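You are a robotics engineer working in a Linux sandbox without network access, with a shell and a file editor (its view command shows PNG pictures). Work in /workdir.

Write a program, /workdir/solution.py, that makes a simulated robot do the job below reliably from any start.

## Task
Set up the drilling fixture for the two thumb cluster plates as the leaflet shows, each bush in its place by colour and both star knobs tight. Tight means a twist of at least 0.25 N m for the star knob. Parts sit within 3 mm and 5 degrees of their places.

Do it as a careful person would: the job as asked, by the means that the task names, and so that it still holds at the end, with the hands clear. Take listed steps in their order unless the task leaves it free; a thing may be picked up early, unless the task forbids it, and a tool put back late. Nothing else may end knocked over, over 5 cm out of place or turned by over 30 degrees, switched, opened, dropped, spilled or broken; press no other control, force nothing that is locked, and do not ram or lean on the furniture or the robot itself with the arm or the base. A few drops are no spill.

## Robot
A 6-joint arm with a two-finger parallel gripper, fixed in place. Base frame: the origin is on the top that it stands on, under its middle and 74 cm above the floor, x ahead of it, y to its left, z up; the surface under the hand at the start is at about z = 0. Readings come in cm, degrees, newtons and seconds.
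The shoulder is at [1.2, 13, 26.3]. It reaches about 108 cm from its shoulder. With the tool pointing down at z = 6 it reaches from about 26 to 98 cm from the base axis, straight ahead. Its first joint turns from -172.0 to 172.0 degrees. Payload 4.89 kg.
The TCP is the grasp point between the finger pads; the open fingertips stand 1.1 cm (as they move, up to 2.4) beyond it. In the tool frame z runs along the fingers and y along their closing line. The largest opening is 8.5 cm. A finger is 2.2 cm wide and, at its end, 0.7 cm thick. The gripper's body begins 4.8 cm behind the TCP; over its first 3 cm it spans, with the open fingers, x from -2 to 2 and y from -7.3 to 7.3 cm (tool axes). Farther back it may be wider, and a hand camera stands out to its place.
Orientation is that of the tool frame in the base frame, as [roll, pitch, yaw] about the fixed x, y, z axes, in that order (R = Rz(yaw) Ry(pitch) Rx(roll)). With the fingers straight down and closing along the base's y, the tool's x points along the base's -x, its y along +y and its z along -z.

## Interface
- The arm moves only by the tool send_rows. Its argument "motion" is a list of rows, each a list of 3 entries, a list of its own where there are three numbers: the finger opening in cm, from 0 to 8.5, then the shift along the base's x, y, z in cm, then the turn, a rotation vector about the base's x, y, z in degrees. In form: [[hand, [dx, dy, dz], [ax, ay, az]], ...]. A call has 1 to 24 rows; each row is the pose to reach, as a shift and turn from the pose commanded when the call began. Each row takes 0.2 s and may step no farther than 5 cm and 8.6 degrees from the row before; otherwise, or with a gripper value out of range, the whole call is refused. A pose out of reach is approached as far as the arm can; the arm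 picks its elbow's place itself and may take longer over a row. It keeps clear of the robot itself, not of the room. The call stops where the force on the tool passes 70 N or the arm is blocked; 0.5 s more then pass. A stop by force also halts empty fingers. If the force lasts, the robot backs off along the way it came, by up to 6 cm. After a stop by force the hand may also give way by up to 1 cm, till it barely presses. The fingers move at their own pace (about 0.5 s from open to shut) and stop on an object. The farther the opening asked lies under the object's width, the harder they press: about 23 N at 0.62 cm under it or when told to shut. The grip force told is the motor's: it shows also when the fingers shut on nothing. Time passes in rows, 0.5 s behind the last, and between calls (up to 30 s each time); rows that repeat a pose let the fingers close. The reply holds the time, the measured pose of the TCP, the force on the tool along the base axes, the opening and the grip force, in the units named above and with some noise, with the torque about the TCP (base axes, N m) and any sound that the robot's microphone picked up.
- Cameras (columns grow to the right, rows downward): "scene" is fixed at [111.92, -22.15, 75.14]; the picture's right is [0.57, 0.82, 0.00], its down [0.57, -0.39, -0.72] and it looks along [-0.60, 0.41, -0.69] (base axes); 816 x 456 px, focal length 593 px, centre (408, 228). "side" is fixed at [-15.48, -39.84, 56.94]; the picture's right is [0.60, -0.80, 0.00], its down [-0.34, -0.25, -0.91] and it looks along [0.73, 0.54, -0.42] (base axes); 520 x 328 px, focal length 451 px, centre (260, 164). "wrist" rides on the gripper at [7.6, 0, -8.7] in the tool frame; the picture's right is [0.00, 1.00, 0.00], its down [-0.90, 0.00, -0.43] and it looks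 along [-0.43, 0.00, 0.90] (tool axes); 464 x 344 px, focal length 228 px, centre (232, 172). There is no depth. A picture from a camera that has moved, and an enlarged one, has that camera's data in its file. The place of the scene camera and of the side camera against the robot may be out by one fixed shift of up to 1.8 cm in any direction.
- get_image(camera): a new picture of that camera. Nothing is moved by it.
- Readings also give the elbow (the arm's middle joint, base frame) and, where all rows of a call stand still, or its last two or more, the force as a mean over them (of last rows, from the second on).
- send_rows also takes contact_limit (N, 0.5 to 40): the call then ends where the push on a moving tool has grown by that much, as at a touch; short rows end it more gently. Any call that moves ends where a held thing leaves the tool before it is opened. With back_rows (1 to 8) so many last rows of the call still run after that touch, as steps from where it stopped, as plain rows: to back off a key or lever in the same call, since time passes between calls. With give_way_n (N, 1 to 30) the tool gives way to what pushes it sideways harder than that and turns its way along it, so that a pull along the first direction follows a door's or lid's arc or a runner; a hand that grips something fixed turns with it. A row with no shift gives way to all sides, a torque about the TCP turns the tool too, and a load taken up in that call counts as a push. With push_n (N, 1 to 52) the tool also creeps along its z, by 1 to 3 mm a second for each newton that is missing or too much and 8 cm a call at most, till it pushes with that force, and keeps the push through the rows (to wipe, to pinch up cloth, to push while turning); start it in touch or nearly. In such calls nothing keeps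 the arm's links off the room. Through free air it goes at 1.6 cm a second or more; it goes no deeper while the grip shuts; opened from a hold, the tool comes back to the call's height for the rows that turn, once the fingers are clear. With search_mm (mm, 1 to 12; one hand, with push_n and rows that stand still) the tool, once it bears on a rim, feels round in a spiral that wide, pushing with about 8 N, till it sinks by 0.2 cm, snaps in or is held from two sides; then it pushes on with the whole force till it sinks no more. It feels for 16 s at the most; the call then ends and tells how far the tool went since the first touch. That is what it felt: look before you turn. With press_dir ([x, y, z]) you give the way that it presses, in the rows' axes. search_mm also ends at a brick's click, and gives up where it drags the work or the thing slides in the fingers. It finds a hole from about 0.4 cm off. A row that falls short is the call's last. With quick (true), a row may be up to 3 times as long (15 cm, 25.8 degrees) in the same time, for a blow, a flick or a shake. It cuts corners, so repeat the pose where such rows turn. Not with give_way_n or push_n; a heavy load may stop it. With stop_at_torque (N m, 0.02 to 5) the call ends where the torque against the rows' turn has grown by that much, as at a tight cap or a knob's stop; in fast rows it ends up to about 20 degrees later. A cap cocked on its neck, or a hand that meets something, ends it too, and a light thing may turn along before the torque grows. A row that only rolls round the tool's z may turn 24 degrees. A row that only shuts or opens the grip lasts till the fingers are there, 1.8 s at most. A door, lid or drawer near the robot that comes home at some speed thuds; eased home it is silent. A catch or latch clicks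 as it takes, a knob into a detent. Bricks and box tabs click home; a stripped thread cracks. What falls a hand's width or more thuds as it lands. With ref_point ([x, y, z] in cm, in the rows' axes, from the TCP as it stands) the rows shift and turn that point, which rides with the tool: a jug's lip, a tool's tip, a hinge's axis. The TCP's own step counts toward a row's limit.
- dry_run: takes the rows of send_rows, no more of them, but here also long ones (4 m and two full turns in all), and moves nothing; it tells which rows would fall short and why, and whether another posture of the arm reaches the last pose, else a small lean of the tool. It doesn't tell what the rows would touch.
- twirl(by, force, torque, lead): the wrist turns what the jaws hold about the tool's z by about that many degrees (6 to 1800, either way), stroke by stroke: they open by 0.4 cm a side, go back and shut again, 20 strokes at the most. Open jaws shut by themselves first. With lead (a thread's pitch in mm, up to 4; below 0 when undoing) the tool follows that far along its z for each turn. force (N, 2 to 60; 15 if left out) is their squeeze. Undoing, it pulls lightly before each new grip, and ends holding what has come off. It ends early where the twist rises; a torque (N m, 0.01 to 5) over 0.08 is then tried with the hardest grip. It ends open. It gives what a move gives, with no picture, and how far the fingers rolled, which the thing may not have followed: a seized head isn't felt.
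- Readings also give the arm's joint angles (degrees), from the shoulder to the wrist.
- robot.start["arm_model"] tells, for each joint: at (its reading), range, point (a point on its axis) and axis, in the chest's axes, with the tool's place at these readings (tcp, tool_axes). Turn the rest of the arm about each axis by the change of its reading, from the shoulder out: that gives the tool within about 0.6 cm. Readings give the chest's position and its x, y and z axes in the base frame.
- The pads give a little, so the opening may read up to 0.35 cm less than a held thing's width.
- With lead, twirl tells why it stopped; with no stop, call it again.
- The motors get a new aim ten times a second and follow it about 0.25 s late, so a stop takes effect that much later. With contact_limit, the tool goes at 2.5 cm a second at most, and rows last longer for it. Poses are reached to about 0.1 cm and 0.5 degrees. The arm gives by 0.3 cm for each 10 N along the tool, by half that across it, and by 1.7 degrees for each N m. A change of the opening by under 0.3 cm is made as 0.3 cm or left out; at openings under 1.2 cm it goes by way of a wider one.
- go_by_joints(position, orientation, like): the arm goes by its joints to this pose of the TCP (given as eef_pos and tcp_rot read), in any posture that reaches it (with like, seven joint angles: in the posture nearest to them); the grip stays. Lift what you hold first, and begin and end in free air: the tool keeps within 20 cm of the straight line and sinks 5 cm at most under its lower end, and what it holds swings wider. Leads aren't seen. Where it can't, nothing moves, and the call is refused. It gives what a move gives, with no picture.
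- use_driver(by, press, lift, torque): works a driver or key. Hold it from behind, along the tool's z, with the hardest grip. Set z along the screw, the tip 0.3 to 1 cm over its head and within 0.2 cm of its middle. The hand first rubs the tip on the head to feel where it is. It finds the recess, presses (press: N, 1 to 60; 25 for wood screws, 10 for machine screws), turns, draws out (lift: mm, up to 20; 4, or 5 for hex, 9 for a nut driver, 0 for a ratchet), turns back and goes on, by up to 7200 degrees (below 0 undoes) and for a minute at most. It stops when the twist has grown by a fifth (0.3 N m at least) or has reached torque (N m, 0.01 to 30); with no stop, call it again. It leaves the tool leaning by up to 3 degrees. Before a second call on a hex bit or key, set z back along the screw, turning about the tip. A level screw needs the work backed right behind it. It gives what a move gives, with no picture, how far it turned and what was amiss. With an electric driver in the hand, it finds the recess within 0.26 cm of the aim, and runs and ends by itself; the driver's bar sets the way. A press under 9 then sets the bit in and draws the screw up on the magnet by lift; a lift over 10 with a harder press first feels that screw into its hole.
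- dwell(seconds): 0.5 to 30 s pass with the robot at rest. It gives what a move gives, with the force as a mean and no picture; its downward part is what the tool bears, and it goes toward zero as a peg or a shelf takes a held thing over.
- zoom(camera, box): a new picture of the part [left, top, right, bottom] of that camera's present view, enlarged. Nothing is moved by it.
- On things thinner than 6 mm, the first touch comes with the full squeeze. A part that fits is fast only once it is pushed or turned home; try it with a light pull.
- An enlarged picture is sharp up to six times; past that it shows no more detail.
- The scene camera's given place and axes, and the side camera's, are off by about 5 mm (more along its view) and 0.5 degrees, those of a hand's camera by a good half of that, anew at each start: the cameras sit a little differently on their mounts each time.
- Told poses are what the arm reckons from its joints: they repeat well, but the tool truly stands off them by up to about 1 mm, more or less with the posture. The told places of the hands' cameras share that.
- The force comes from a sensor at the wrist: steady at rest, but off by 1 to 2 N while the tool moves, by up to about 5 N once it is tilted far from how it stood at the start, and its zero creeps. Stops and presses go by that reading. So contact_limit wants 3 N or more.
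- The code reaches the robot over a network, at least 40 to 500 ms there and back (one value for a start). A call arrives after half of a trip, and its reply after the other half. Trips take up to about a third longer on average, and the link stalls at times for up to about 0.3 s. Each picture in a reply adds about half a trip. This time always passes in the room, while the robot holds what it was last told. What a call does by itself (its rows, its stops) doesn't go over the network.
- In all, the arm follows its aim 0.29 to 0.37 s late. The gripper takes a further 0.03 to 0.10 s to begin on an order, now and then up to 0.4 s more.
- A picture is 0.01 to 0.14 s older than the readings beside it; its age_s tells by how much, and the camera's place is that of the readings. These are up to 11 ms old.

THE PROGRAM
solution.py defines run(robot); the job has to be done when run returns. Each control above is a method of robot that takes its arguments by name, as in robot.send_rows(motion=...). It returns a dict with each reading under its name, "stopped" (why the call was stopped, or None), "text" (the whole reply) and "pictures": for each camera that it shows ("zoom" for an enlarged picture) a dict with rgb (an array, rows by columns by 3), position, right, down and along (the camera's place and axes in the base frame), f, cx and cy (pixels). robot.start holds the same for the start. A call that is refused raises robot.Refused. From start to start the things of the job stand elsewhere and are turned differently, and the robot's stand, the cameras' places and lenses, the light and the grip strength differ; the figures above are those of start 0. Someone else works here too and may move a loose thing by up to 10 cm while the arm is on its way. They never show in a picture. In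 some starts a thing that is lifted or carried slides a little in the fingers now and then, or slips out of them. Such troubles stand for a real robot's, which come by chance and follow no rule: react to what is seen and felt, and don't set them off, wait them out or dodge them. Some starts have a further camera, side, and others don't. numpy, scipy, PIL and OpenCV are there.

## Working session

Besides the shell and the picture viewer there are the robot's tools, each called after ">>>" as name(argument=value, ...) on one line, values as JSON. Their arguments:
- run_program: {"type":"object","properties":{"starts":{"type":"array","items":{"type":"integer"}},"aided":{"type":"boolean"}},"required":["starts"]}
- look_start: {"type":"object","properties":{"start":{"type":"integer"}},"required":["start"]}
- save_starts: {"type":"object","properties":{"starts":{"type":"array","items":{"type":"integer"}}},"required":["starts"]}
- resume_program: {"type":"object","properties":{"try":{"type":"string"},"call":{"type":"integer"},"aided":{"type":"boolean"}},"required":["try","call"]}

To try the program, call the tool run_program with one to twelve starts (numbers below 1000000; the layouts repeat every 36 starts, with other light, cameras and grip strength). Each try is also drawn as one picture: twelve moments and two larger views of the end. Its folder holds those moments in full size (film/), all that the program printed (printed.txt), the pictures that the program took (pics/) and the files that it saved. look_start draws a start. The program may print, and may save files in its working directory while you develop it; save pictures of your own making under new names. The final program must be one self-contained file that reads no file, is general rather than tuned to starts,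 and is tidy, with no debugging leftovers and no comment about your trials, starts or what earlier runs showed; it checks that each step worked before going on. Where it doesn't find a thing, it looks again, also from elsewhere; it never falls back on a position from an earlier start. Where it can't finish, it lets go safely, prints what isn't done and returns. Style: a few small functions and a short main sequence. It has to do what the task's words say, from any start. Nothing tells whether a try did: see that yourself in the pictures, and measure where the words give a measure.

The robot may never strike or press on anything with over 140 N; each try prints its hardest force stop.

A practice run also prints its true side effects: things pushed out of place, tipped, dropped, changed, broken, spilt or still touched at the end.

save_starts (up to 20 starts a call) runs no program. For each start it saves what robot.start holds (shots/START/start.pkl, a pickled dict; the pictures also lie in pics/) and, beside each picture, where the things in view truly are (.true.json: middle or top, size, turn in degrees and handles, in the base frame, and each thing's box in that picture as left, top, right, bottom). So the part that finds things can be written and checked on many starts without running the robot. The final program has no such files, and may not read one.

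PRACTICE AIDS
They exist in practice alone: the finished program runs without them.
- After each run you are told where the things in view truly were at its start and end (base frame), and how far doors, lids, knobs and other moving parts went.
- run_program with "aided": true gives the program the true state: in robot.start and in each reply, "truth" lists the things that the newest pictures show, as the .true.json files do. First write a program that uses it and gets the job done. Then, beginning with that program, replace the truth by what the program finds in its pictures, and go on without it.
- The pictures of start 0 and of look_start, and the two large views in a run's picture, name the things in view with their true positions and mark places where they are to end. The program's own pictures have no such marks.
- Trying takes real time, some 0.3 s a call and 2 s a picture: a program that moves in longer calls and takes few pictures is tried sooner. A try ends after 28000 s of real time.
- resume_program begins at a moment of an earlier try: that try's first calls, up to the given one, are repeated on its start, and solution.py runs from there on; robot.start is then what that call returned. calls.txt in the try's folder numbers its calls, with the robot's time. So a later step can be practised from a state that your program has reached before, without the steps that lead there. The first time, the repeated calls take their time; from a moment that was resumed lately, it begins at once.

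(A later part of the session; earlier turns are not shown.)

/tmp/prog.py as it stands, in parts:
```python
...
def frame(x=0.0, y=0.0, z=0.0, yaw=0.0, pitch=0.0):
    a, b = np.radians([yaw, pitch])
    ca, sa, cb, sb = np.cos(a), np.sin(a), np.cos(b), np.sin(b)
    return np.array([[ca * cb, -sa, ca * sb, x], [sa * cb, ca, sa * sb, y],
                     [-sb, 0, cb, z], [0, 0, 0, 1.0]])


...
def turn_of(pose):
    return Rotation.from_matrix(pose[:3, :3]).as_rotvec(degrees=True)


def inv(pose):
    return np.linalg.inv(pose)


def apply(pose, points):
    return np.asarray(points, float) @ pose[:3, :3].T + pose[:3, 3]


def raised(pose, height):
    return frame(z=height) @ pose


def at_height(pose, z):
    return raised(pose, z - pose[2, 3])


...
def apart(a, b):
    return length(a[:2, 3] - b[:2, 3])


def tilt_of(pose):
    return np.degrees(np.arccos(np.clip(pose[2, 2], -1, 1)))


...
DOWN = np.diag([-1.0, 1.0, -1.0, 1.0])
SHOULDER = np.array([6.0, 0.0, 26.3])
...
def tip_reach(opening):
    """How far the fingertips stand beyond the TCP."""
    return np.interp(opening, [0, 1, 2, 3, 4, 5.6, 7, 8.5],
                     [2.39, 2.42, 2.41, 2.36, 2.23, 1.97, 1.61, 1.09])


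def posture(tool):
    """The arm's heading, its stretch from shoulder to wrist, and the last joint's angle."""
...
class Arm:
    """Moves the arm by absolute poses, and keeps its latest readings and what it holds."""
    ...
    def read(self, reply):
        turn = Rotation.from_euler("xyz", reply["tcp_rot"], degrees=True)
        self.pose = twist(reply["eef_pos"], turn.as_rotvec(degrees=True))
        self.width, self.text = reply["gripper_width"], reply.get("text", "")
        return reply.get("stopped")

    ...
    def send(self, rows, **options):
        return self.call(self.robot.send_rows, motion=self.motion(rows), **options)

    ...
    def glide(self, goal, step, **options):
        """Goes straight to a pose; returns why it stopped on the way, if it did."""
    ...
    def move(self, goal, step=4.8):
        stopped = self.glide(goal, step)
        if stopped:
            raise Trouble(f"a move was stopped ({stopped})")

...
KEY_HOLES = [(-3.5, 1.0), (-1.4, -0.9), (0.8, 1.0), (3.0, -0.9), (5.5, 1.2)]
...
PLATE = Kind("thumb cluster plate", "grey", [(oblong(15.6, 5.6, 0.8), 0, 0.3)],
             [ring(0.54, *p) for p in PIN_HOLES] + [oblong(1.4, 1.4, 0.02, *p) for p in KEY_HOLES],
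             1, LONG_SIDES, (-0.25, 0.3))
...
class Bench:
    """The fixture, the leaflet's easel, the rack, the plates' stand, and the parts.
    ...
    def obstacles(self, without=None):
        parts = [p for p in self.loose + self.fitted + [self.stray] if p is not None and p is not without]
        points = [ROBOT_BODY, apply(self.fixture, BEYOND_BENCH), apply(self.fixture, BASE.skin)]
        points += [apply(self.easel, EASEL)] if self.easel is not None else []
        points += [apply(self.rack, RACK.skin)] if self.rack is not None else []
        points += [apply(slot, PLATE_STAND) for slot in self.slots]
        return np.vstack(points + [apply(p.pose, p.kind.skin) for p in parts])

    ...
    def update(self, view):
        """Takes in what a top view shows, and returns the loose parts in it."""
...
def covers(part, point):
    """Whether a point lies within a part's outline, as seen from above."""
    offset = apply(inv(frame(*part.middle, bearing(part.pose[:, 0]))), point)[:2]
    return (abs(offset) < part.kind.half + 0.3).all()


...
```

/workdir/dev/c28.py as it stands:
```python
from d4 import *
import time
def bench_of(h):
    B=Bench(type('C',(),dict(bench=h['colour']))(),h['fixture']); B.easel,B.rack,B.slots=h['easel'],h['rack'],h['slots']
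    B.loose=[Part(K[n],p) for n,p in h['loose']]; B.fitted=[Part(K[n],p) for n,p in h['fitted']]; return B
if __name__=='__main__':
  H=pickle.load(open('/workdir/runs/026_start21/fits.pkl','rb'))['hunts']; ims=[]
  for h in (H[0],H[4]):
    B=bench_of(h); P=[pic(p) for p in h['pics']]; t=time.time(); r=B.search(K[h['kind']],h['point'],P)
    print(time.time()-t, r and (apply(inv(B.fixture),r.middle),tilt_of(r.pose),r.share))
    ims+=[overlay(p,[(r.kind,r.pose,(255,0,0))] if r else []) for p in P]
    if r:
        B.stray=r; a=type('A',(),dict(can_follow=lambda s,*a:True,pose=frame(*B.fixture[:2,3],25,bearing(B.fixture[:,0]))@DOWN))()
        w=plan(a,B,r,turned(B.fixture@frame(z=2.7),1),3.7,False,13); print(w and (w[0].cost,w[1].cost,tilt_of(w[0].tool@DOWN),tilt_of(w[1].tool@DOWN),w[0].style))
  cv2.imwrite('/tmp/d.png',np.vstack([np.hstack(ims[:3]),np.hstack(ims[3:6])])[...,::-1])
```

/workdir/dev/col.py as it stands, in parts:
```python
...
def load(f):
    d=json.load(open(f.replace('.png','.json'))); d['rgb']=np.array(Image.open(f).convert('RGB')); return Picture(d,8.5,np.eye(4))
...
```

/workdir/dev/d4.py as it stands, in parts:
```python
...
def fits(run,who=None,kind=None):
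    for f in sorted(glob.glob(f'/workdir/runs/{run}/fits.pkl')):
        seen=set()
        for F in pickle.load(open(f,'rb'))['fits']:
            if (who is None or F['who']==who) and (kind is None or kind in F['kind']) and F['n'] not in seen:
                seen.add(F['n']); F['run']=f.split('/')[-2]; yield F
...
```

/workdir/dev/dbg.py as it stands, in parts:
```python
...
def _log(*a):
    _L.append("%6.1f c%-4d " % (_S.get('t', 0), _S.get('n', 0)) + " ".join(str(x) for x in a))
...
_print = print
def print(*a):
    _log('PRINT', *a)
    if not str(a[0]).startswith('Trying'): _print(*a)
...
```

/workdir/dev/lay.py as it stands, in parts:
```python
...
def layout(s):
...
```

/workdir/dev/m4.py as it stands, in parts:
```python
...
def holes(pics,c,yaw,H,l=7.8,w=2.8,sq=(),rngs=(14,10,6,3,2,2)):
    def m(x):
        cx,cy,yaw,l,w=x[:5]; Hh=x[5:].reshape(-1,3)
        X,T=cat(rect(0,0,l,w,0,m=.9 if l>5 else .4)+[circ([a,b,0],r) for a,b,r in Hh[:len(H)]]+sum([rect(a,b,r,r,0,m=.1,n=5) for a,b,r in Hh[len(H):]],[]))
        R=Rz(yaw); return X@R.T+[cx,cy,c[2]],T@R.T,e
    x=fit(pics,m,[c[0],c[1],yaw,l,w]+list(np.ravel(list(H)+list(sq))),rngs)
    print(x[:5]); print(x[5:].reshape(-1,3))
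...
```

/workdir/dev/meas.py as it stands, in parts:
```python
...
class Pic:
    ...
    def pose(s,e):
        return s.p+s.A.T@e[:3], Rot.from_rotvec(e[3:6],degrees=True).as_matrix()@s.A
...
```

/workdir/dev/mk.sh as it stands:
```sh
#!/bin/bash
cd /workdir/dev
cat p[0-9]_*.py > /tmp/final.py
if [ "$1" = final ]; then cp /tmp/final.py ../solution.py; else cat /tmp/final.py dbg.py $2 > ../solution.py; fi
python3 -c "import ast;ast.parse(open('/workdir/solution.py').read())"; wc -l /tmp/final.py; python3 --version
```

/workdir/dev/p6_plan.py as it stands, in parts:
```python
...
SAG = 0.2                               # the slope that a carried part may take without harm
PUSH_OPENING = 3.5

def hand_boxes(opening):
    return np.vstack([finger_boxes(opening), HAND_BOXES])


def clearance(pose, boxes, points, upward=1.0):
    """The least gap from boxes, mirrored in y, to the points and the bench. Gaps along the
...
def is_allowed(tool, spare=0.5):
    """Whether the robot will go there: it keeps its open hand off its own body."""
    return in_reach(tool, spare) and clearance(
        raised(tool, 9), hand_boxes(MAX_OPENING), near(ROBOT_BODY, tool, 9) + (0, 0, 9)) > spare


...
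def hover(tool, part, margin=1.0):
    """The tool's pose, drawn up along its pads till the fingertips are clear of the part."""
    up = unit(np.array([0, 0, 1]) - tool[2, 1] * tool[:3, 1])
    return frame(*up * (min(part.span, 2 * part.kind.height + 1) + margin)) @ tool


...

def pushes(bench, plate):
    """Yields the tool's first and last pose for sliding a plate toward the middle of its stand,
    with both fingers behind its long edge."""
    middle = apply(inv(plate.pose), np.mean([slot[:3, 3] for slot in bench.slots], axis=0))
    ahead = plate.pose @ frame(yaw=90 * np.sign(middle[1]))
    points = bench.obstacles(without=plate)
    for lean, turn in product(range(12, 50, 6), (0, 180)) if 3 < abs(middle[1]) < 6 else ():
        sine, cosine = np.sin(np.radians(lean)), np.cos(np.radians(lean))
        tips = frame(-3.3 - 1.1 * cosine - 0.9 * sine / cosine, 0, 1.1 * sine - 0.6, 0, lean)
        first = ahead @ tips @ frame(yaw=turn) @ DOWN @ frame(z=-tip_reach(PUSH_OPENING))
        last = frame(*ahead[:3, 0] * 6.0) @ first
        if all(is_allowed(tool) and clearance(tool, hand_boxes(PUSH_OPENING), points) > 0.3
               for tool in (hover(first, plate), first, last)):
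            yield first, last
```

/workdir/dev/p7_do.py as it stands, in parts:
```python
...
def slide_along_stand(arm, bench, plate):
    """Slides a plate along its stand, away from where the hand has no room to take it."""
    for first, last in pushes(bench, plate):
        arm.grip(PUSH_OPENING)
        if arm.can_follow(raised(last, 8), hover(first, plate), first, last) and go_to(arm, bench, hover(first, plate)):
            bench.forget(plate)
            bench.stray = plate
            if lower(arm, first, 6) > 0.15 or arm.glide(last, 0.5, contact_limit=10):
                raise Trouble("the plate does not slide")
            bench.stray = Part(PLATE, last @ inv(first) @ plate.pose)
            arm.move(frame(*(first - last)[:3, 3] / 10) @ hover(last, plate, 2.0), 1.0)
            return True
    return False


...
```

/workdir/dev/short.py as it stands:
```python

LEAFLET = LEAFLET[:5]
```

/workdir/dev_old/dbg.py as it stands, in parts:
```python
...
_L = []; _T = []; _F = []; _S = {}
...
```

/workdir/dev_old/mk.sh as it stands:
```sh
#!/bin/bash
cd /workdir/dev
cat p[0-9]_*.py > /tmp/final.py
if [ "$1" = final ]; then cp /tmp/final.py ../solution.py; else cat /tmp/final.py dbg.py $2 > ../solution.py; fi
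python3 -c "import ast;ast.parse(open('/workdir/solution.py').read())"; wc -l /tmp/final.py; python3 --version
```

View /tmp/d.png

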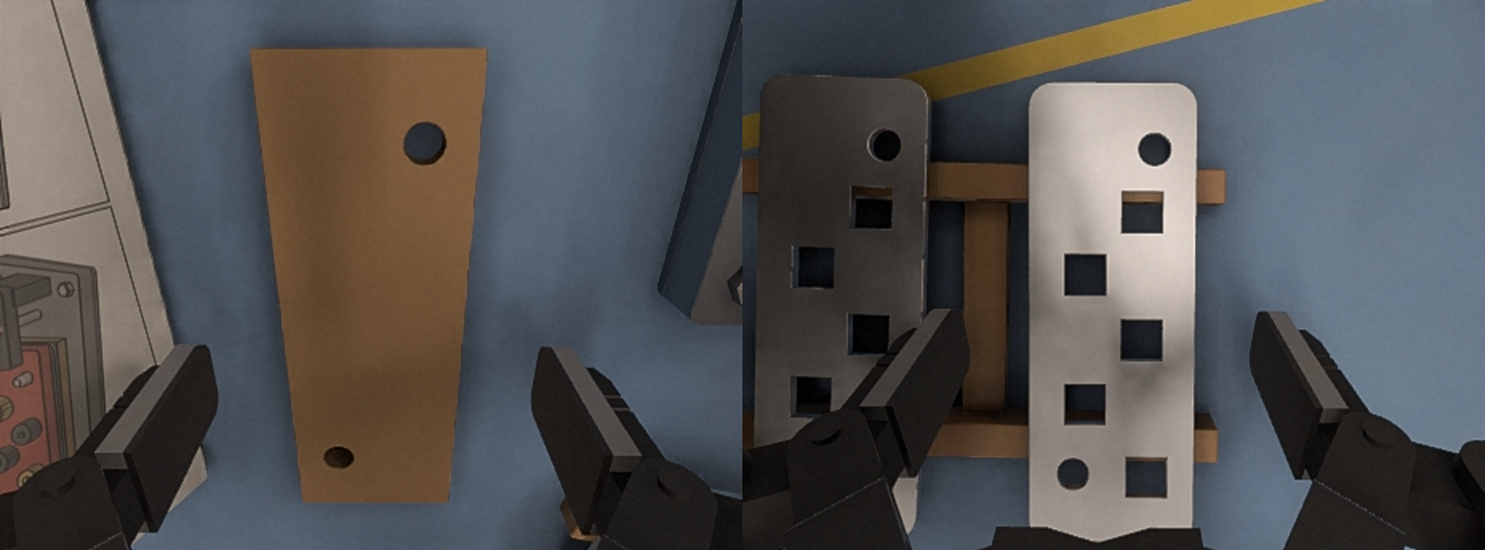

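```bash
cd /workdir/dev; python3 - <<'E'
def sub(f,a,b):
    s=open(f).read(); assert s.count(a)==1,(f,a,s.count(a)); open(f,'w').write(s.replace(a,b))
s=open('p6_plan.py').read()
a=s.index('def pushes')
s=s[:a]+'''def pushes(bench, plate):
    """Yields the tool's first and last pose for sliding a plate toward the middle of its stand,
    with the corners of the leaning fingertips in two of its key holes."""
    middle = apply(inv(plate.pose), np.mean([slot[:3, 3] for slot in bench.slots], axis=0))
    ahead = plate.pose @ frame(*np.mean(KEY_HOLES[1::2], axis=0), -0.15, 90 * np.sign(middle[1]))
    points = bench.obstacles(without=plate)
    for lean, turn in product((42, 48, 36, 54), (0, 180)) if 3 < abs(middle[1]) < 6 else ():
        tips = ahead @ frame(pitch=lean) @ frame(-1.1, yaw=turn) @ DOWN
        first = tips @ frame(z=-tip_reach(PUSH_OPENING))
        last = frame(*ahead[:3, 0] * 6.0) @ first
        if all(is_allowed(tool) and clearance(tool, hand_boxes(PUSH_OPENING), points) > 0.3
               for tool in (hover(first, plate), first, last)):
            yield first, last
'''
open('p6_plan.py','w').write(s)
sub('p6_plan.py','PUSH_OPENING = 3.5','PUSH_OPENING = 3.7')
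sub('p7_do.py','arm.move(frame(*(first - last)[:3, 3] / 10) @ hover(last, plate, 2.0), 1.0)','arm.move(hover(last, plate, 2.0), 1.0)')
E
cat > c30.py <<'E'
from c28 import *
from lay import layout
def show(B):
  for plate in [p for p in B.loose if p.kind is PLATE]:
    B2=Bench(B.camera,B.fixture); B2.__dict__.update(B.__dict__); B2.loose=[p for p in B.loose if p.kind is not PLATE or p is plate]
    out=[]
    for f,l in pushes(B2,plate):
        c=apply(inv(plate.pose)@f,[(sx*1.1,sy*2.2,tip_reach(3.7)) for sx in (-1,1) for sy in (-1,1)]); c=c[np.argsort(c[:,2])[:2]]
        out.append(round(tilt_of(f@DOWN)))
    print(plate.middle[:2],out,c.round(2).tolist() if out else '')
H=pickle.load(open('/workdir/runs/029_start24/fits.pkl','rb'))['hunts']; show(bench_of(H[2]))
for s in (12,9,2):
    B=layout(s); B.slots=[p.pose for p in B.loose if p.kind is PLATE]; show(B)
E
python3 c30.py; grep -l "slide True" ../runs/*/log.txt
```

```text
[18.32 -9.39] [42, 42, 48, 48, 54] [[3.0, -0.9, -0.15], [-1.4, -0.9, -0.15]]
[21.2 -8. ] [42, 42, 48, 48, 36, 36, 54] [[3.0, -0.9, -0.15], [-1.4, -0.9, -0.15]]
[ 30.1 -10.1] [] 
[24.5  7.4] [42, 42, 48, 48, 36, 36, 54] [[3.0, -0.9, -0.15], [-1.4, -0.9, -0.15]]
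[33.4  9.9] [] 
[ 21.5 -19.2] [42, 42, 48, 36, 36, 54] [[3.0, -0.9, -0.15], [-1.4, -0.9, -0.15]]
[ 30.7 -17.9] [] 
../runs/020_start12/log.txt
../runs/020_start9/log.txt
../runs/022_start45/log.txt
../runs/023_start48/log.txt
../runs/026_start21/log.txt
../runs/029_start21/log.txt
```

```bash
cd /workdir; n=$(grep -n "does not run down" runs/029_start54/log.txt | head -1 | cut -d: -f1); sed -n "$((n-12)),$((n+22))p" runs/029_start54/log.txt | cut -c1-330; cd dev; echo "
LEAFLET = LEAFLET[:4]" > short.py; ./mk.sh dev short.py
```

```text
 636.5 c453      twirl {'by': 1800, 'force': 14, 'torque': 0.4, 'lead': 1.25} | fingers rolled: 0.0 strokes: 0 stopped: the jaws are shut, and hold nothing [-9.48  0.03  9.9 ] [ 0.1 -0.2  1.3] w 0.0 []
 638.9 c454      twirl {'by': 1800, 'force': 14, 'torque': 0.4, 'lead': 1.25} | fingers rolled: 0.0 strokes: 0 stopped: the jaws are shut, and hold nothing [-9.48  0.03  9.9 ] [0.  0.1 1.1] w 0.0 []
 641.1 c455      twirl {'by': 1800, 'force': 14, 'torque': 0.4, 'lead': 1.25} | fingers rolled: 0.0 strokes: 0 stopped: the jaws are shut, and hold nothing [-9.48  0.03  9.9 ] [ 0.2 -0.1  1. ] w 0.0 []
 643.4 c456      twirl {'by': 1800, 'force': 14, 'torque': 0.4, 'lead': 1.25} | fingers rolled: 0.0 strokes: 0 stopped: the jaws are shut, and hold nothing [-9.48  0.03  9.9 ] [ 0.2 -0.3  1.3] w 0.0 []
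 645.8 c457      twirl {'by': 1800, 'force': 14, 'torque': 0.4, 'lead': 1.25} | fingers rolled: 0.0 strokes: 0 stopped: the jaws are shut, and hold nothing [-9.48  0.03  9.9 ] [0.3 0.  1.1] w 0.0 []
 648.1 c458      twirl {'by': 1800, 'force': 14, 'torque': 0.4, 'lead': 1.25} | fingers rolled: 0.0 strokes: 0 stopped: the jaws are shut, and hold nothing [-9.48  0.03  9.9 ] [ 0.3 -0.1  1.1] w 0.0 []
 650.4 c459      twirl {'by': 1800, 'force': 14, 'torque': 0.4, 'lead': 1.25} | fingers rolled: 0.0 strokes: 0 stopped: the jaws are shut, and hold nothing [-9.48  0.03  9.9 ] [0.2 0.1 1.3] w 0.0 []
 652.7 c460      twirl {'by': 1800, 'force': 14, 'torque': 0.4, 'lead': 1.25} | fingers rolled: 0.0 strokes: 0 stopped: the jaws are shut, and hold nothing [-9.48  0.03  9.9 ] [ 0.4 -0.1  1.3] w 0.0 []
 655.0 c461      twirl {'by': -1800, 'force': 14, 'torque': 0.8, 'lead': -1.25} | fingers rolled: 0.0 strokes: 0 stopped: the jaws are shut, and hold nothing [-9.48  0.03  9.9 ] [0.2 0.2 1.1] w 0.0 []
 657.3 c462      twirl {'by': -1800, 'force': 14, 'torque': 0.8, 'lead': -1.25} | fingers rolled: 0.0 strokes: 0 stopped: the jaws are shut, and hold nothing [-9.48  0.03  9.9 ] [ 0.2 -0.2  1.2] w 0.0 []
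 659.6 c463      twirl {'by': -1800, 'force': 14, 'torque': 0.8, 'lead': -1.25} | fingers rolled: 0.0 strokes: 0 stopped: the jaws are shut, and hold nothing [-9.48  0.03  9.9 ] [ 0.3 -0.2  1.5] w 0.0 []
 662.0 c464      twirl {'by': -1800, 'force': 14, 'torque': 0.8, 'lead': -1.25} | fingers rolled: 0.0 strokes: 0 stopped: the jaws are shut, and hold nothing [-9.48  0.03  9.9 ] [0.2 0.  1.3] w 0.0 []
 662.0 c464  PRINT Trying again: the star knob does not run down to its seat.
 679.5 c479    HUNT star knob at [-9.47 -0.05  2.  ] cpu 5 None truth []
 690.3 c484    near [('star knob', [36.0, 9.4, 0.0], 0.96)]
 690.3 c485    plan star knob [36.01  9.41  0.  ] tilt 0 to [-9.8 -0.   5.7] 0 cpu 0.2 dry 0 slant 0/0 tool [0.   0.   3.44] take 0.0/4.95 leave 0.0/4.95
 695.8 c489      fit take_hold star knob share 0.90 d [-0.04 -0.02  0.  ] rot [ 0.    0.   -0.16]
 700.0 c491      lower missing 0.05 w 4.99
 710.5 c498      fit look_in_hand star knob share 0.63 d [-0.13  0.14  0.  ] rot [ 0.    0.   -0.95]
 710.5 c498      fit look_in_hand star knob share 0.89 d [ 0.02 -0.03 -0.44] rot [ 0.76  0.32 -0.19]
 715.4 c501      send_rows {'contact_limit': 5} | stopped in row 7: the force on the tool changed by as much as was asked; the commanded pose now lies on the row's line, as far along as the tool got [-9.85  0.02 10.29] [ 0.3 -0.5  1.1] w 3.81 []
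 715.4 c501      lower missing 0.69 w 3.81
 780.8 c502      twirl {'by': 1800, 'force': 14, 'torque': 0.4, 'lead': 1.25} | fingers rolled: 1050.0 strokes: 7 [-9.86 -0.03  9.88] [-0.1  0.4  0.9] w 5.67 []
 843.2 c503      twirl {'by': 1800, 'force': 14, 'torque': 0.4, 'lead': 1.25} | fingers rolled: 900.0 strokes: 6 [-9.85 -0.01  9.52] [-0.2 -0.9  0.8] w 5.67 []
 878.2 c504      twirl {'by': 1800, 'force': 14, 'torque': 0.4, 'lead': 1.25} | fingers rolled: 229.0 strokes: 4 stopped: the twist at the wrist rose to the torque asked for [-9.85  0.02  9.47] [0.1 0.  1. ] w 5.67 []
 881.2 c506  DONE star knob
 902.5 c530  stock 1 [('star knob', [-7.1, 15.8, 0.9])] easel [-0.5  18.17  0.  ]
 914.4 c535    near [('star knob', [-5.3, 15.4, 0.0], 0.55)]
 930.0 c548    HUNT star knob at [-5.31 15.4   2.  ] cpu 5 ('mid', array([ 58.72, -10.59,   1.46]), 'fx', array([-6.03, 15.54,  1.46]), 'tilt 53 share 0.87') truth []
 930.0 c548    plan star knob [-7.04 15.76  0.68] tilt 53 to [ 9.8 -0.   5.7] 0 cpu 0.0 dry 0 None
 930.0 c549    plan star knob [-7.04 15.76  0.68] tilt 53 to [ -2.83 -15.83   0.  ] 0 cpu 1.6 dry 0 slant 35/18 tool [-0.86 -0.5   3.56] take 2.9/4.60 leave 0.6/5.20
 942.0 c553      fit take_hold star knob share 0.71 d [-0.03 -0.04  0.  ] rot [ 0.   -0.    0.07]
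 946.7 c555      lower missing -0.05 w 4.59
 958.9 c562      send_rows {'contact_limit': 4} | stopped in row 8: the force on the tool changed by as much as was asked; the commanded pose now lies on the row's line, as far along as the tool got [ -3.77 -15.6    3.55] [-0.6 -0.3  2. ] w 3.91 []
 958.9 c562      lower missing 0.09 w 3.91
1620 /tmp/final.py
Python 3.13.15
```

>>> run_program(starts=[24,12,9,45])

```text
start 24: the program ran to its end; ended at 606 s after 375 calls; force stops 0; side effects: none; picture: runs/030_start24/film.png
truly, at the start (base frame, cm): backing board middle [36.1, -34.7, 0.5], turned 115.0 degrees; thumb cluster plate middle [18.4, -9.3, 1.6], turned -107.0 degrees; thumb cluster plate middle [27.2, -11.8, 1.6], turned -105.0 degrees; drill template middle [35.3, -56.0, 0.5], turned 59.0 degrees; wide drill bush middle [23.6, -65.3, 1.0], turned 94.0 degrees; narrow drill bush middle [18.7, -58.5, 1.0], turned 149.0 degrees; narrow drill bush middle [7.7, -72.5, 1.0], turned 45.0 degrees; wide drill bush middle [-0.8, -56.0, 1.0], turned -27.0 degrees; locating pin middle [10.8, -48.7, 3.0], turned -85.0 degrees; clamp strap middle [46.4, -70.8, 0.5], turned 121.0 degrees; clamp washer middle [11.6, -56.7, 2.2], turned -85.0 degrees; locating pin middle [11.2, -52.7, 3.0], turned -85.0 degrees; clamp strap middle [50.6, -64.1, 0.5], turned 10.0 degrees; clamp washer middle [11.9, -60.7, 2.2], turned -85.0 degrees; star knob middle [26.7, -71.5, 1.3], turned -118.0 degrees; star knob middle [39.2, -73.7, 1.3], turned 71.0 degrees
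truly, at the end (base frame, cm): backing board middle [23.5, -40.1, 2.3], turned -90.0 degrees; thumb cluster plate middle [23.8, -11.0, 1.6], turned -107.0 degrees; thumb cluster plate middle [23.5, -40.1, 2.9], turned -90.0 degrees; drill template middle [35.3, -56.0, 0.5], turned 59.0 degrees; wide drill bush middle [23.6, -65.3, 1.0], turned 94.0 degrees; narrow drill bush middle [18.7, -58.5, 1.0], turned 149.0 degrees; narrow drill bush middle [7.7, -72.5, 1.0], turned 45.0 degrees; wide drill bush middle [-0.8, -56.0, 1.0], turned -27.0 degrees; locating pin middle [24.9, -34.4, 2.8], turned -59.0 degrees; clamp strap middle [46.4, -70.8, 0.5], turned 121.0 degrees; clamp washer middle [11.6, -56.7, 2.2], turned -85.0 degrees; locating pin middle [22.2, -45.4, 2.8], turned -79.0 degrees; clamp strap middle [50.6, -64.1, 0.5], turned 10.0 degrees; clamp washer middle [11.9, -60.7, 2.2], turned -85.0 degrees; star knob middle [26.7, -71.5, 1.3], turned -118.0 degrees; star knob middle [39.2, -73.7, 1.3], turned 71.0 degrees
Stopped: no thumb cluster plate was found that can be taken. Not fitted: thumb cluster plate.
t=606 retries=1 hunts=10 rss=291MB

start 12: the program ran to its end; ended at 265 s after 187 calls; force stops 0; side effects: none; picture: runs/030_start12/film.png
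truly, at the start (base frame, cm): backing board middle [40.4, -25.6, 0.5], turned -90.0 degrees; thumb cluster plate middle [21.2, -8.0, 1.6], turned -104.0 degrees; thumb cluster plate middle [30.1, -10.1, 1.6], turned -102.0 degrees; drill template middle [39.9, -45.3, 0.5], turned -98.0 degrees; wide drill bush middle [9.1, -55.6, 1.0], turned 157.0 degrees; narrow drill bush middle [10.1, -44.7, 1.0], turned -80.0 degrees; narrow drill bush middle [9.1, -63.2, 1.0], turned 149.0 degrees; wide drill bush middle [16.1, -65.9, 1.0], turned -150.0 degrees; locating pin middle [29.7, -55.0, 3.0], turned -90.0 degrees; clamp strap middle [39.2, -63.6, 0.5], turned 111.0 degrees; clamp washer middle [29.7, -63.0, 2.2], turned -90.0 degrees; locating pin middle [29.7, -59.0, 3.0], turned -90.0 degrees; clamp strap middle [54.1, -64.8, 0.5], turned 88.0 degrees; clamp washer middle [29.7, -67.0, 2.2], turned -90.0 degrees; star knob middle [34.0, -73.3, 1.3], turned -13.0 degrees; star knob middle [46.6, -69.1, 1.3], turned -127.0 degrees
truly, at the end (base frame, cm): backing board middle [28.5, -35.1, 2.3], turned -90.0 degrees; thumb cluster plate middle [28.5, -35.1, 3.2], turned -90.0 degrees; thumb cluster plate middle [28.5, -35.1, 2.9], turned -90.0 degrees; drill template middle [39.9, -45.3, 0.5], turned -98.0 degrees; wide drill bush middle [9.1, -55.6, 1.0], turned 157.0 degrees; narrow drill bush middle [10.1, -44.7, 1.0], turned -80.0 degrees; narrow drill bush middle [9.1, -63.2, 1.0], turned 149.0 degrees; wide drill bush middle [16.1, -65.9, 1.0], turned -150.0 degrees; locating pin middle [29.9, -29.4, 2.8], turned -93.0 degrees; clamp strap middle [39.2, -63.6, 0.5], turned 111.0 degrees; clamp washer middle [29.7, -63.0, 2.2], turned -90.0 degrees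; locating pin middle [27.2, -40.5, 2.8], turned -89.0 degrees; clamp strap middle [54.1, -64.8, 0.5], turned 88.0 degrees; clamp washer middle [29.7, -67.0, 2.2], turned -90.0 degrees; star knob middle [34.0, -73.3, 1.3], turned -13.0 degrees; star knob middle [46.6, -69.1, 1.3], turned -127.0 degrees
t=265 retries=0 hunts=1 rss=274MB

start 9: the program ran to its end; ended at 251 s after 183 calls; force stops 0; side effects: none; picture: runs/030_start9/film.png
truly, at the start (base frame, cm): backing board middle [53.9, 4.3, 0.5], turned -50.0 degrees; thumb cluster plate middle [24.5, 7.4, 1.6], turned -76.0 degrees; thumb cluster plate middle [33.4, 9.9, 1.6], turned -74.0 degrees; drill template middle [68.7, -13.4, 0.5], turned -41.0 degrees; wide drill bush middle [52.9, -35.3, 1.0], turned -144.0 degrees; narrow drill bush middle [49.3, -31.2, 1.0], turned 79.0 degrees; narrow drill bush middle [71.1, -40.1, 1.0], turned -79.0 degrees; wide drill bush middle [60.4, -44.1, 1.0], turned -63.0 degrees; locating pin middle [67.0, -24.9, 3.0], turned -45.0 degrees; clamp strap middle [46.8, -23.2, 0.5], turned 176.0 degrees; clamp washer middle [72.6, -30.6, 2.2], turned -45.0 degrees; locating pin middle [69.8, -27.8, 3.0], turned -45.0 degrees; clamp strap middle [81.1, -23.5, 0.5], turned -43.0 degrees; clamp washer middle [75.5, -33.4, 2.2], turned -45.0 degrees; star knob middle [80.4, -36.8, 1.3], turned -174.0 degrees; star knob middle [89.7, -24.3, 1.3], turned 47.0 degrees
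truly, at the end (base frame, cm): backing board middle [52.0, -11.7, 2.3], turned -45.0 degrees; thumb cluster plate middle [52.0, -11.6, 3.2], turned -45.0 degrees; thumb cluster plate middle [52.0, -11.7, 2.9], turned -45.0 degrees; drill template middle [68.7, -13.4, 0.5], turned -41.0 degrees; wide drill bush middle [52.9, -35.3, 1.0], turned -144.0 degrees; narrow drill bush middle [49.3, -31.2, 1.0], turned 79.0 degrees; narrow drill bush middle [71.1, -40.1, 1.0], turned -79.0 degrees; wide drill bush middle [60.4, -44.1, 1.0], turned -63.0 degrees; locating pin middle [49.0, -6.7, 2.8], turned -45.0 degrees; clamp strap middle [46.8, -23.2, 0.5], turned 176.0 degrees; clamp washer middle [72.6, -30.6, 2.2], turned -45.0 degrees; locating pin middle [54.9, -16.4, 2.8], turned -45.0 degrees; clamp strap middle [81.1, -23.5, 0.5], turned -43.0 degrees; clamp washer middle [75.5, -33.4, 2.2], turned -45.0 degrees; star knob middle [80.4, -36.8, 1.3], turned -174.0 degrees; star knob middle [89.7, -24.3, 1.3], turned 47.0 degrees
t=251 retries=0 hunts=1 rss=274MB

start 45: the program ran to its end; ended at 222 s after 182 calls; force stops 0; side effects: none; picture: runs/030_start45/film.png
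truly, at the start (base frame, cm): backing board middle [53.9, 4.3, 0.5], turned -50.0 degrees; thumb cluster plate middle [24.5, 7.4, 1.6], turned -76.0 degrees; thumb cluster plate middle [33.4, 9.8, 1.6], turned -74.0 degrees; drill template middle [68.7, -13.4, 0.5], turned -41.0 degrees; wide drill bush middle [52.9, -35.3, 1.0], turned -144.0 degrees; narrow drill bush middle [49.3, -31.2, 1.0], turned 79.0 degrees; narrow drill bush middle [71.1, -40.1, 1.0], turned -79.0 degrees; wide drill bush middle [60.4, -44.2, 1.0], turned -63.0 degrees; locating pin middle [67.0, -25.0, 3.0], turned -45.0 degrees; clamp strap middle [46.8, -23.2, 0.5], turned 176.0 degrees; clamp washer middle [72.6, -30.6, 2.2], turned -45.0 degrees; locating pin middle [69.8, -27.8, 3.0], turned -45.0 degrees; clamp strap middle [81.1, -23.6, 0.5], turned -43.0 degrees; clamp washer middle [75.4, -33.4, 2.2], turned -45.0 degrees; star knob middle [80.4, -36.8, 1.3], turned -174.0 degrees; star knob middle [89.7, -24.4, 1.3], turned 47.0 degrees
truly, at the end (base frame, cm): backing board middle [51.9, -11.7, 2.3], turned -45.0 degrees; thumb cluster plate middle [51.9, -11.7, 3.2], turned -45.0 degrees; thumb cluster plate middle [52.0, -11.7, 2.9], turned -45.0 degrees; drill template middle [68.7, -13.4, 0.5], turned -41.0 degrees; wide drill bush middle [52.9, -35.3, 1.0], turned -144.0 degrees; narrow drill bush middle [49.3, -31.2, 1.0], turned 79.0 degrees; narrow drill bush middle [71.1, -40.1, 1.0], turned -79.0 degrees; wide drill bush middle [60.4, -44.2, 1.0], turned -63.0 degrees; locating pin middle [49.0, -6.7, 2.8], turned -45.0 degrees; clamp strap middle [46.8, -23.2, 0.5], turned 176.0 degrees; clamp washer middle [72.6, -30.6, 2.2], turned -45.0 degrees; locating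 pin middle [54.9, -16.4, 2.8], turned -45.0 degrees; clamp strap middle [81.1, -23.6, 0.5], turned -43.0 degrees; clamp washer middle [75.4, -33.4, 2.2], turned -45.0 degrees; star knob middle [80.4, -36.8, 1.3], turned -174.0 degrees; star knob middle [89.7, -24.4, 1.3], turned 47.0 degrees
t=222 retries=0 hunts=1 rss=274MB
```

```bash
cd /workdir; n=$(grep -n "does not run down" runs/029_start54/log.txt | head -1 | cut -d: -f1); sed -n "$((n-24)),$((n-12))p" runs/029_start54/log.txt | cut -c1-330; echo; grep -v "  fit \|lower missing" runs/030_start24/log.txt | grep -A12 "slide True" | cut -c1-230; echo; grep -h "look_in_hand star\|twirl" runs/029_start{21,22,37,39,40,41}/log.txt | cut -c14-260 | sed "s/{'by': 1800, 'force': 14, 'torque': 0.4, 'lead': 1.25}//; s/the twist at the wrist rose to the//"
```

```text
 577.9 c426      lower missing -0.03 w 2.29
 580.9 c429      fit is_seen_at clamp washer share 0.82 d [ 0.02 -0.03  0.  ] rot [ 0.    0.   -0.03]
 580.9 c429  DONE clamp washer
 586.4 c434    near [('star knob', [36.0, 9.4, 0.0], 0.83), ('star knob', [28.3, 10.1, 0.0], 1.0), ('locating pin', [24.5, -2.9, 0.6], 1.0), ('locating pin', [20.5, -2.9, 0.6], 1.0)]
 586.4 c435    plan star knob [28.35 10.09  0.  ] tilt 0 to [-9.8 -0.   5.7] 0 cpu 0.9 dry 0 slant 0/0 tool [0.   0.   3.41] take 0.0/5.20 leave 0.0/5.20
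 594.5 c439      fit take_hold star knob share 0.82 d [-0.03 -0.01  0.  ] rot [ 0.    0.   -0.05]
 598.6 c441      lower missing -0.06 w 5.21
 608.8 c448      fit look_in_hand star knob share 0.68 d [-0.02  0.03 -0.  ] rot [ 0.    0.   -0.47]
 608.8 c448      fit look_in_hand star knob share 0.89 d [ 0.07  0.01 -0.14] rot [ 0.95 -0.52 -0.2 ]
 613.5 c451      send_rows {'contact_limit': 5} | stopped in row 6: the force on the tool changed by as much as was asked; the commanded pose now lies on the row's line, as far along as the tool got [-9.77  0.01 10.03] [-2.  -2.2  0. ] w 3.91 []
 613.5 c451      lower missing 0.96 w 3.91
 634.3 c452      twirl {'by': 1800, 'force': 14, 'torque': 0.4, 'lead': 1.25} | fingers rolled: 150.0 strokes: 2 stopped: the grip shut on nothing [-9.48  0.03  9.9 ] [ 0.1 -0.1  1.3] w 0.0 []
 636.5 c453      twirl {'by': 1800, 'force': 14, 'torque': 0.4, 'lead': 1.25} | fingers rolled: 0.0 strokes: 0 stopped: the jaws are shut, and hold nothing [-9.48  0.03  9.9 ] [ 0.1 -0.2  1.3] w 0.0 []

 293.3 c203    slide True
 304.0 c216      go_to False [-29.53   0.64  21.41] cpu 0.2 would fall short: row 4 (row 4: the arm would meet the robot's body; short by 1.9 cm and 28.0 degrees; no clear posture reaches the last pose from her
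 315.9 c223    HUNT thumb cluster plate at [-28.99   0.63   2.  ] cpu 11 ('mid', array([ 23.79, -11.06,   1.45]), 'fx', array([-29.02,   0.33,   1.45]), 'tilt 0 share 0.99') truth []
 315.9 c223    plan thumb cluster plate [-29.02   0.33   1.3 ] tilt 0 to [ 0. -0.  3.] 0 cpu 0.2 dry 5 None
 315.9 c223    slide False
 315.9 c223    plan thumb cluster plate [-29.02   0.33   1.3 ] tilt 0 to [-31.17  21.5   -0.  ] 0 cpu 0.4 dry 0 None
 315.9 c223    plan thumb cluster plate [-29.02   0.33   1.3 ] tilt 0 to [-17.5   13.17  -0.  ] 0 cpu 0.4 dry 0 None
 315.9 c223    plan thumb cluster plate [-29.02   0.33   1.3 ] tilt 0 to [-29.83  29.5   -0.  ] 0 cpu 0.4 dry 0 None
 315.9 c223    plan thumb cluster plate [-29.02   0.33   1.3 ] tilt 0 to [ 0. -0.  3.] 0 cpu 0.4 dry 0 None
 344.8 c239  stock 14 [('drill template', [16.0, 11.8, -0.0]), ('thumb cluster plate', [-29.0, 0.3, 1.4]), ('star knob', [31.5, 3.1, -0.0]), ('star knob', [33.7, 15.7, -0.0]), ('clamp strap', [30.8, 22.9, -0.0]), ('clamp strap', [
 354.3 c244    near [('thumb cluster plate', [-29.0, 0.3, 1.4], 1.0)]
 354.3 c244    plan thumb cluster plate [-29.04   0.31   1.4 ] tilt 0 to [ 0. -0.  3.] 0 cpu 0.2 dry 0 None
 354.3 c244    slide False

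    fit look_in_hand star knob share 0.39 d [-0.26  0.17  0.  ] rot [-0.   -0.    0.33]
    fit look_in_hand star knob share 0.84 d [ 0.05 -0.   -0.67] rot [-1.84  0.03 -0.44]
    twirl  | fingers rolled: 1050.0 strokes: 7 [-9.83 -0.06 10.13] [-0.1 -0.5 -0.1] w 5.81 []
    twirl  | fingers rolled: 900.0 strokes: 6 [-9.82 -0.01  9.89] [ 0.  -0.8  0. ] w 5.81 []
    twirl  | fingers rolled: 227.0 strokes: 4 stopped:  torque asked for [-9.74 -0.05  9.85] [-0.2 -0.3  0.2] w 5.81 []
    fit look_in_hand star knob share 0.72 d [ 0.    0.08 -0.  ] rot [-0.    0.   -0.08]
    fit look_in_hand star knob share 0.85 d [ 0.09  0.02 -0.12] rot [-0.59 -0.31 -0.56]
    twirl  | fingers rolled: 1050.0 strokes: 7 [ 9.75 -0.02  9.55] [-0.3 -0.5  0.1] w 5.67 []
    twirl  | fingers rolled: 900.0 strokes: 6 [ 9.74 -0.01  9.29] [-0.1 -0.7  0. ] w 5.67 []
    twirl  | fingers rolled: 227.0 strokes: 4 stopped:  torque asked for [ 9.75 -0.04  9.2 ] [-0.4 -1.   0. ] w 5.67 []
    fit look_in_hand star knob share 0.86 d [-0.04 -0.03 -0.  ] rot [ 0.   -0.   -0.26]
    fit look_in_hand star knob share 0.86 d [ 0.02 -0.01 -0.08] rot [-0.07 -0.56 -0.38]
    twirl  | fingers rolled: 1040.0 strokes: 7 [-9.89 -0.04  9.72] [-0.4  0.1 -0.3] w 5.56 []
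    twirl  | fingers rolled: 900.0 strokes: 6 [-9.94 -0.13  9.46] [-0.5 -0.5  0. ] w 5.67 []
    twirl  | fingers rolled: 391.0 strokes: 5 stopped:  torque asked for [-9.93 -0.05  9.28] [-0.5 -0.4  0.1] w 5.67 []
    fit look_in_hand star knob share 0.86 d [-0.07  0.05  0.  ] rot [-0.    0.    0.36]
    fit look_in_hand star knob share 0.83 d [-0.04  0.05 -0.04] rot [-1.1   0.12 -0.45]
    twirl  | fingers rolled: 1050.0 strokes: 7 [ 9.73 -0.01  9.72] [-0.4 -0.3 -0.3] w 5.67 []
    twirl  | fingers rolled: 900.0 strokes: 6 [ 9.7  -0.05  9.56] [-0.9  0.1 -0.2] w 5.67 []
    twirl  | fingers rolled: 380.0 strokes: 5 stopped:  torque asked for [ 9.71 -0.04  9.46] [-0.7 -0.6 -0.3] w 5.67 []
    fit look_in_hand star knob share 0.80 d [ 0.09  0.05 -0.  ] rot [-0.    0.    0.22]
    fit look_in_hand star knob share 0.89 d [ 0.11  0.02 -0.04] rot [-0.81  0.78 -0.03]
    twirl  | fingers rolled: 1050.0 strokes: 7 [-9.75 -0.14  9.39] [-0.1  0.  -0.1] w 5.62 []
    twirl  | fingers rolled: 900.0 strokes: 6 [-9.77 -0.13  9.12] [ 0.  -0.4 -0.3] w 5.55 []
    twirl  | fingers rolled: 229.0 strokes: 4 stopped:  torque asked for [-9.76 -0.11  9.  ] [-0.5  0.  -0.3] w 5.55 []
    fit look_in_hand star knob share 0.78 d [0.1  0.04 0.  ] rot [-0.    0.    0.64]
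    fit look_in_hand star knob share 0.82 d [ 0.09  0.03 -0.02] rot [-0.65  2.    0.04]
    twirl  | fingers rolled: 1050.0 strokes: 7 [ 9.8  -0.18  9.68] [-0.2 -0.4 -0.2] w 5.66 []
    twirl  | fingers rolled: 900.0 strokes: 6 [ 9.82 -0.16  9.43] [-0.5 -0.4 -0.2] w 5.66 []
    twirl  | fingers rolled: 229.0 strokes: 4 stopped:  torque asked for [ 9.8  -0.18  9.35] [ 0.1  0.  -0.1] w 5.66 []
    fit look_in_hand star knob share 0.62 d [0.02 0.1  0.  ] rot [-0.   0.   0.3]
    fit look_in_hand star knob share 0.83 d [ 0.08  0.09 -0.13] rot [-0.87  0.26 -0.65]
    twirl  | fingers rolled: 1050.0 strokes: 7 [-9.81 -0.04  9.61] [-0.3 -0.9  0.4] w 5.69 []
    twirl  | fingers rolled: 900.0 strokes: 6 [-9.79 -0.05  9.23] [ 0.2 -0.2  0. ] w 5.69 []
    twirl  | fingers rolled: 228.0 strokes: 4 stopped:  torque asked for [-9.78 -0.01  9.11] [ 0.  -0.4  0.7] w 5.69 []
    fit look_in_hand star knob share 0.58 d [0.02 0.01 0.  ] rot [ 0.    0.   -0.01]
    fit look_in_hand star knob share 0.73 d [ 0.09  0.02 -0.15] rot [-0.6   0.35 -0.13]
    twirl  | fingers rolled: 1060.0 strokes: 7 [ 9.83 -0.05  9.7 ] [ 0.  -0.3  0.5] w 5.8 []
    twirl  | fingers rolled: 900.0 strokes: 6 [ 9.86 -0.05  9.43] [-0.1 -0.3  1. ] w 5.8 []
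    twirl  | fingers rolled: 227.0 strokes: 4 stopped:  torque asked for [ 9.83 -0.08  9.39] [ 0.1 -0.7  0.9] w 5.83 []
    fit look_in_hand star knob share 0.68 d [ 0.06 -0.01  0.  ] rot [ 0.   -0.   -0.31]
    fit look_in_hand star knob share 0.86 d [ 0.1  -0.06 -0.11] rot [ 0.67 -0.04 -0.22]
    twirl  | fingers rolled: 1050.0 strokes: 7 [-9.81 -0.    9.67] [ 0.8 -0.7  0.5] w 5.8 []
    twirl  | fingers rolled: 900.0 strokes: 6 [-9.75  0.01  9.29] [ 0.5 -0.8  0.3] w 5.8 []
    twirl  | fingers rolled: 251.0 strokes: 4 stopped:  torque asked for [-9.76 -0.01  9.22] [ 0.5 -0.7  0.3] w 5.8 []
    fit look_in_hand star knob share 0.61 d [ 0.05 -0.05  0.  ] rot [ 0.   -0.   -0.01]
    fit look_in_hand star knob share 0.74 d [ 0.08 -0.07 -0.1 ] rot [0.7  0.25 0.1 ]
    twirl  | fingers rolled: 1050.0 strokes: 7 [9.82 0.01 9.65] [ 0.3 -0.7  1. ] w 5.8 []
    twirl  | fingers rolled: 900.0 strokes: 6 [9.82 0.03 9.39] [ 0.2 -0.7  0.2] w 5.8 []
    twirl  | fingers rolled: 225.0 strokes: 4 stopped:  torque asked for [9.83 0.02 9.37] [ 0.8 -0.9  0.5] w 5.8 []
    fit look_in_hand star knob share 0.70 d [0.06 0.03 0.  ] rot [-0.   -0.   -0.02]
    fit look_in_hand star knob share 0.84 d [ 0.09  0.05 -0.08] rot [0.83 0.97 0.25]
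    twirl  | fingers rolled: 1040.0 strokes: 7 [-9.85 -0.03  9.54] [-0.4 -0.2  0.2] w 5.8 []
    twirl  | fingers rolled: 900.0 strokes: 6 [-9.78  0.01  9.35] [-0.3 -0.2  0.3] w 5.8 []
    twirl  | fingers rolled: 253.0 strokes: 4 stopped:  torque asked for [-9.75  0.01  9.27] [-0.5  0.   0.2] w 5.8 []
    fit look_in_hand star knob share 0.76 d [0.05 0.08 0.  ] rot [-0.    0.   -0.41]
    fit look_in_hand star knob share 0.81 d [ 0.06  0.09 -0.04] rot [ 0.81  0.73 -0.11]
    twirl  | fingers rolled: 1050.0 strokes: 7 [ 9.77 -0.01  9.5 ] [-0.4  0.1  0.2] w 5.8 []
    twirl  | fingers rolled: 900.0 strokes: 6 [ 9.81 -0.03  9.34] [ 0.  -0.2  0. ] w 5.8 []
    twirl  | fingers rolled: 232.0 strokes: 4 stopped:  torque asked for [ 9.78 -0.02  9.27] [-0.4  0.  -0.1] w 5.8 []
```

```bash
cd /workdir/dev; python3 - <<'E'
def sub(f,a,b):
    s=open(f).read(); assert s.count(a)==1,(f,a,s.count(a)); open(f,'w').write(s.replace(a,b))
s=open('p6_plan.py').read()
a=s.index('def pushes')
s=s[:a]+'''def pushes(bench, plate):
    """Yields the tool's first and last pose for sliding a plate to the slot of its stand that is
    farther from the robot, with the corners of the leaning fingertips in two of its key holes."""
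    slot = max(bench.slots, key=lambda pose: apart(pose, frame(*SHOULDER)))
    along, aside, _ = apply(inv(plate.pose), slot[:3, 3])
    is_free = not any(covers(part, slot[:3, 3]) for part in bench.loose if part is not plate)
    ahead = plate.pose @ frame(*np.mean(KEY_HOLES[1::2], axis=0), -0.15, 90 * np.sign(aside))
    points = bench.obstacles(without=plate)
    for lean, turn in product((42, 48, 36, 54), (0, 180)):
        tips = ahead @ frame(pitch=lean) @ frame(-1.1, yaw=turn) @ DOWN
        first = tips @ frame(z=-tip_reach(PUSH_OPENING))
        last = frame(*ahead[:3, 0] * abs(aside)) @ first
        if is_free and 2 < abs(aside) < 11 and abs(along) < 2 and all(
                is_allowed(tool) and clearance(tool, hand_boxes(PUSH_OPENING), points) > 0.3
                for tool in (hover(first, plate), first, last)):
            yield first, last
'''
open('p6_plan.py','w').write(s)
E
python3 c30.py; cd ..; for f in runs/02[2369]_*/log.txt; do grep -B2 -A0 "twirl" $f | grep -A1 "stopped in row.*changed\|lower missing" | grep "lower missing" | awk '{printf "%s ", $5}'; done; echo; awk '$1>=445 && $1<=452' runs/029_start54/calls.txt
```

```text
[18.32 -9.39] [42, 42, 48, 48] [[-1.4, -0.9, -0.15], [3.0, -0.9, -0.15]]
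[21.2 -8. ] [42, 42, 48, 48, 36, 36] [[-1.4, -0.9, -0.15], [3.0, -0.9, -0.15]]
[ 30.1 -10.1] [] 
[24.5  7.4] [] 
[33.4  9.9] [] 
[ 21.5 -19.2] [] 
[ 30.7 -17.9] [] 
0.81 0.79 0.85 0.74 0.80 0.68 0.78 0.80 0.68 0.74 0.70 0.77 0.85 0.80 0.71 0.65 0.84 0.78 0.93 0.73 0.80 0.70 0.82 0.82 0.66 0.71 0.80 0.63 0.72 0.72 0.97 0.96 0.78 0.79 0.85 0.79 1.02 0.74 0.68 0.76 0.66 0.77 0.93 0.74 0.68 0.77 0.79 0.78 0.79 0.81 0.77 0.73 0.96 0.69 0.69 
445 604.2 s send_rows
446 607.5 s send_rows
447 608.8 s send_rows
448 609.0 s zoom
449 610.4 s send_rows
450 611.6 s send_rows
451 613.5 s send_rows
452 634.3 s twirl
```

```bash
cd /workdir/dev; python3 - <<'E'
def sub(f,a,b):
    s=open(f).read(); assert s.count(a)==1,(f,a,s.count(a)); open(f,'w').write(s.replace(a,b))
sub('p6_plan.py','for lean, turn in product((42, 48, 36, 54), (0, 180)):','for share, lean, turn in product((1, 0.8, 0.6), (42, 48, 36, 54), (0, 180)):')
sub('p6_plan.py','frame(*ahead[:3, 0] * abs(aside))','frame(*ahead[:3, 0] * abs(aside) * share)')
E
python3 c30.py; cat > only.py <<'E'

def _probe(robot):
    arm = Arm(robot); arm.opening = 0.0
    def say(w, r=None): _log(w, arm.pose[:3, 3], turn_of(arm.pose @ inv(p0)), 'w', arm.width, r); _print(_L[-1])
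    p0 = arm.pose; say('start', posture(p0))
    arm.glide(at_height(p0, 8.97), 0.2, contact_limit=5); say('touch')
    arm.send([raised(arm.pose, 0.4)] * 2, contact_limit=5); say('pull', arm.text[-150:])
    arm.glide(at_height(p0, 8.97), 0.2, contact_limit=5); say('touch')
    arm.send([arm.pose] * 3, push_n=8); say('push', arm.text[-150:])
    for i in range(4):
        arm.send([arm.pose @ frame(yaw=20 * k) for k in (1, 2, 2)], push_n=6); say('turn', arm.text[-100:])
        h = arm.pose
        arm.send([raised(h, 0.2), raised(h, 0.4), raised(h, 0.4)], contact_limit=4); say('pull', arm.text[-150:])
        arm.glide(raised(h, -0.2), 0.2, contact_limit=4); say('back')
_run = _probe
E
./mk.sh dev only.py
```

```text
[18.32 -9.39] [42, 42, 48, 48, 42, 42, 48, 48, 54, 42, 42, 48, 48, 54] [[3.0, -0.9, -0.15], [-1.4, -0.9, -0.15]]
[21.2 -8. ] [42, 42, 48, 48, 36, 36, 42, 42, 48, 48, 36, 36, 54, 42, 42, 48, 48, 36, 36, 54] [[3.0, -0.9, -0.15], [-1.4, -0.9, -0.15]]
[ 30.1 -10.1] [] 
[24.5  7.4] [42, 42, 48, 36, 36, 54, 42, 42, 48, 48, 36, 36, 54] [[3.0, -0.9, -0.15], [-1.4, -0.9, -0.15]]
[33.4  9.9] [] 
[ 21.5 -19.2] [42, 42, 48, 36, 36, 42, 42, 48, 36, 36, 54] [[3.0, -0.9, -0.15], [-1.4, -0.9, -0.15]]
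[ 30.7 -17.9] [] 
1623 /tmp/final.py
Python 3.13.15
```

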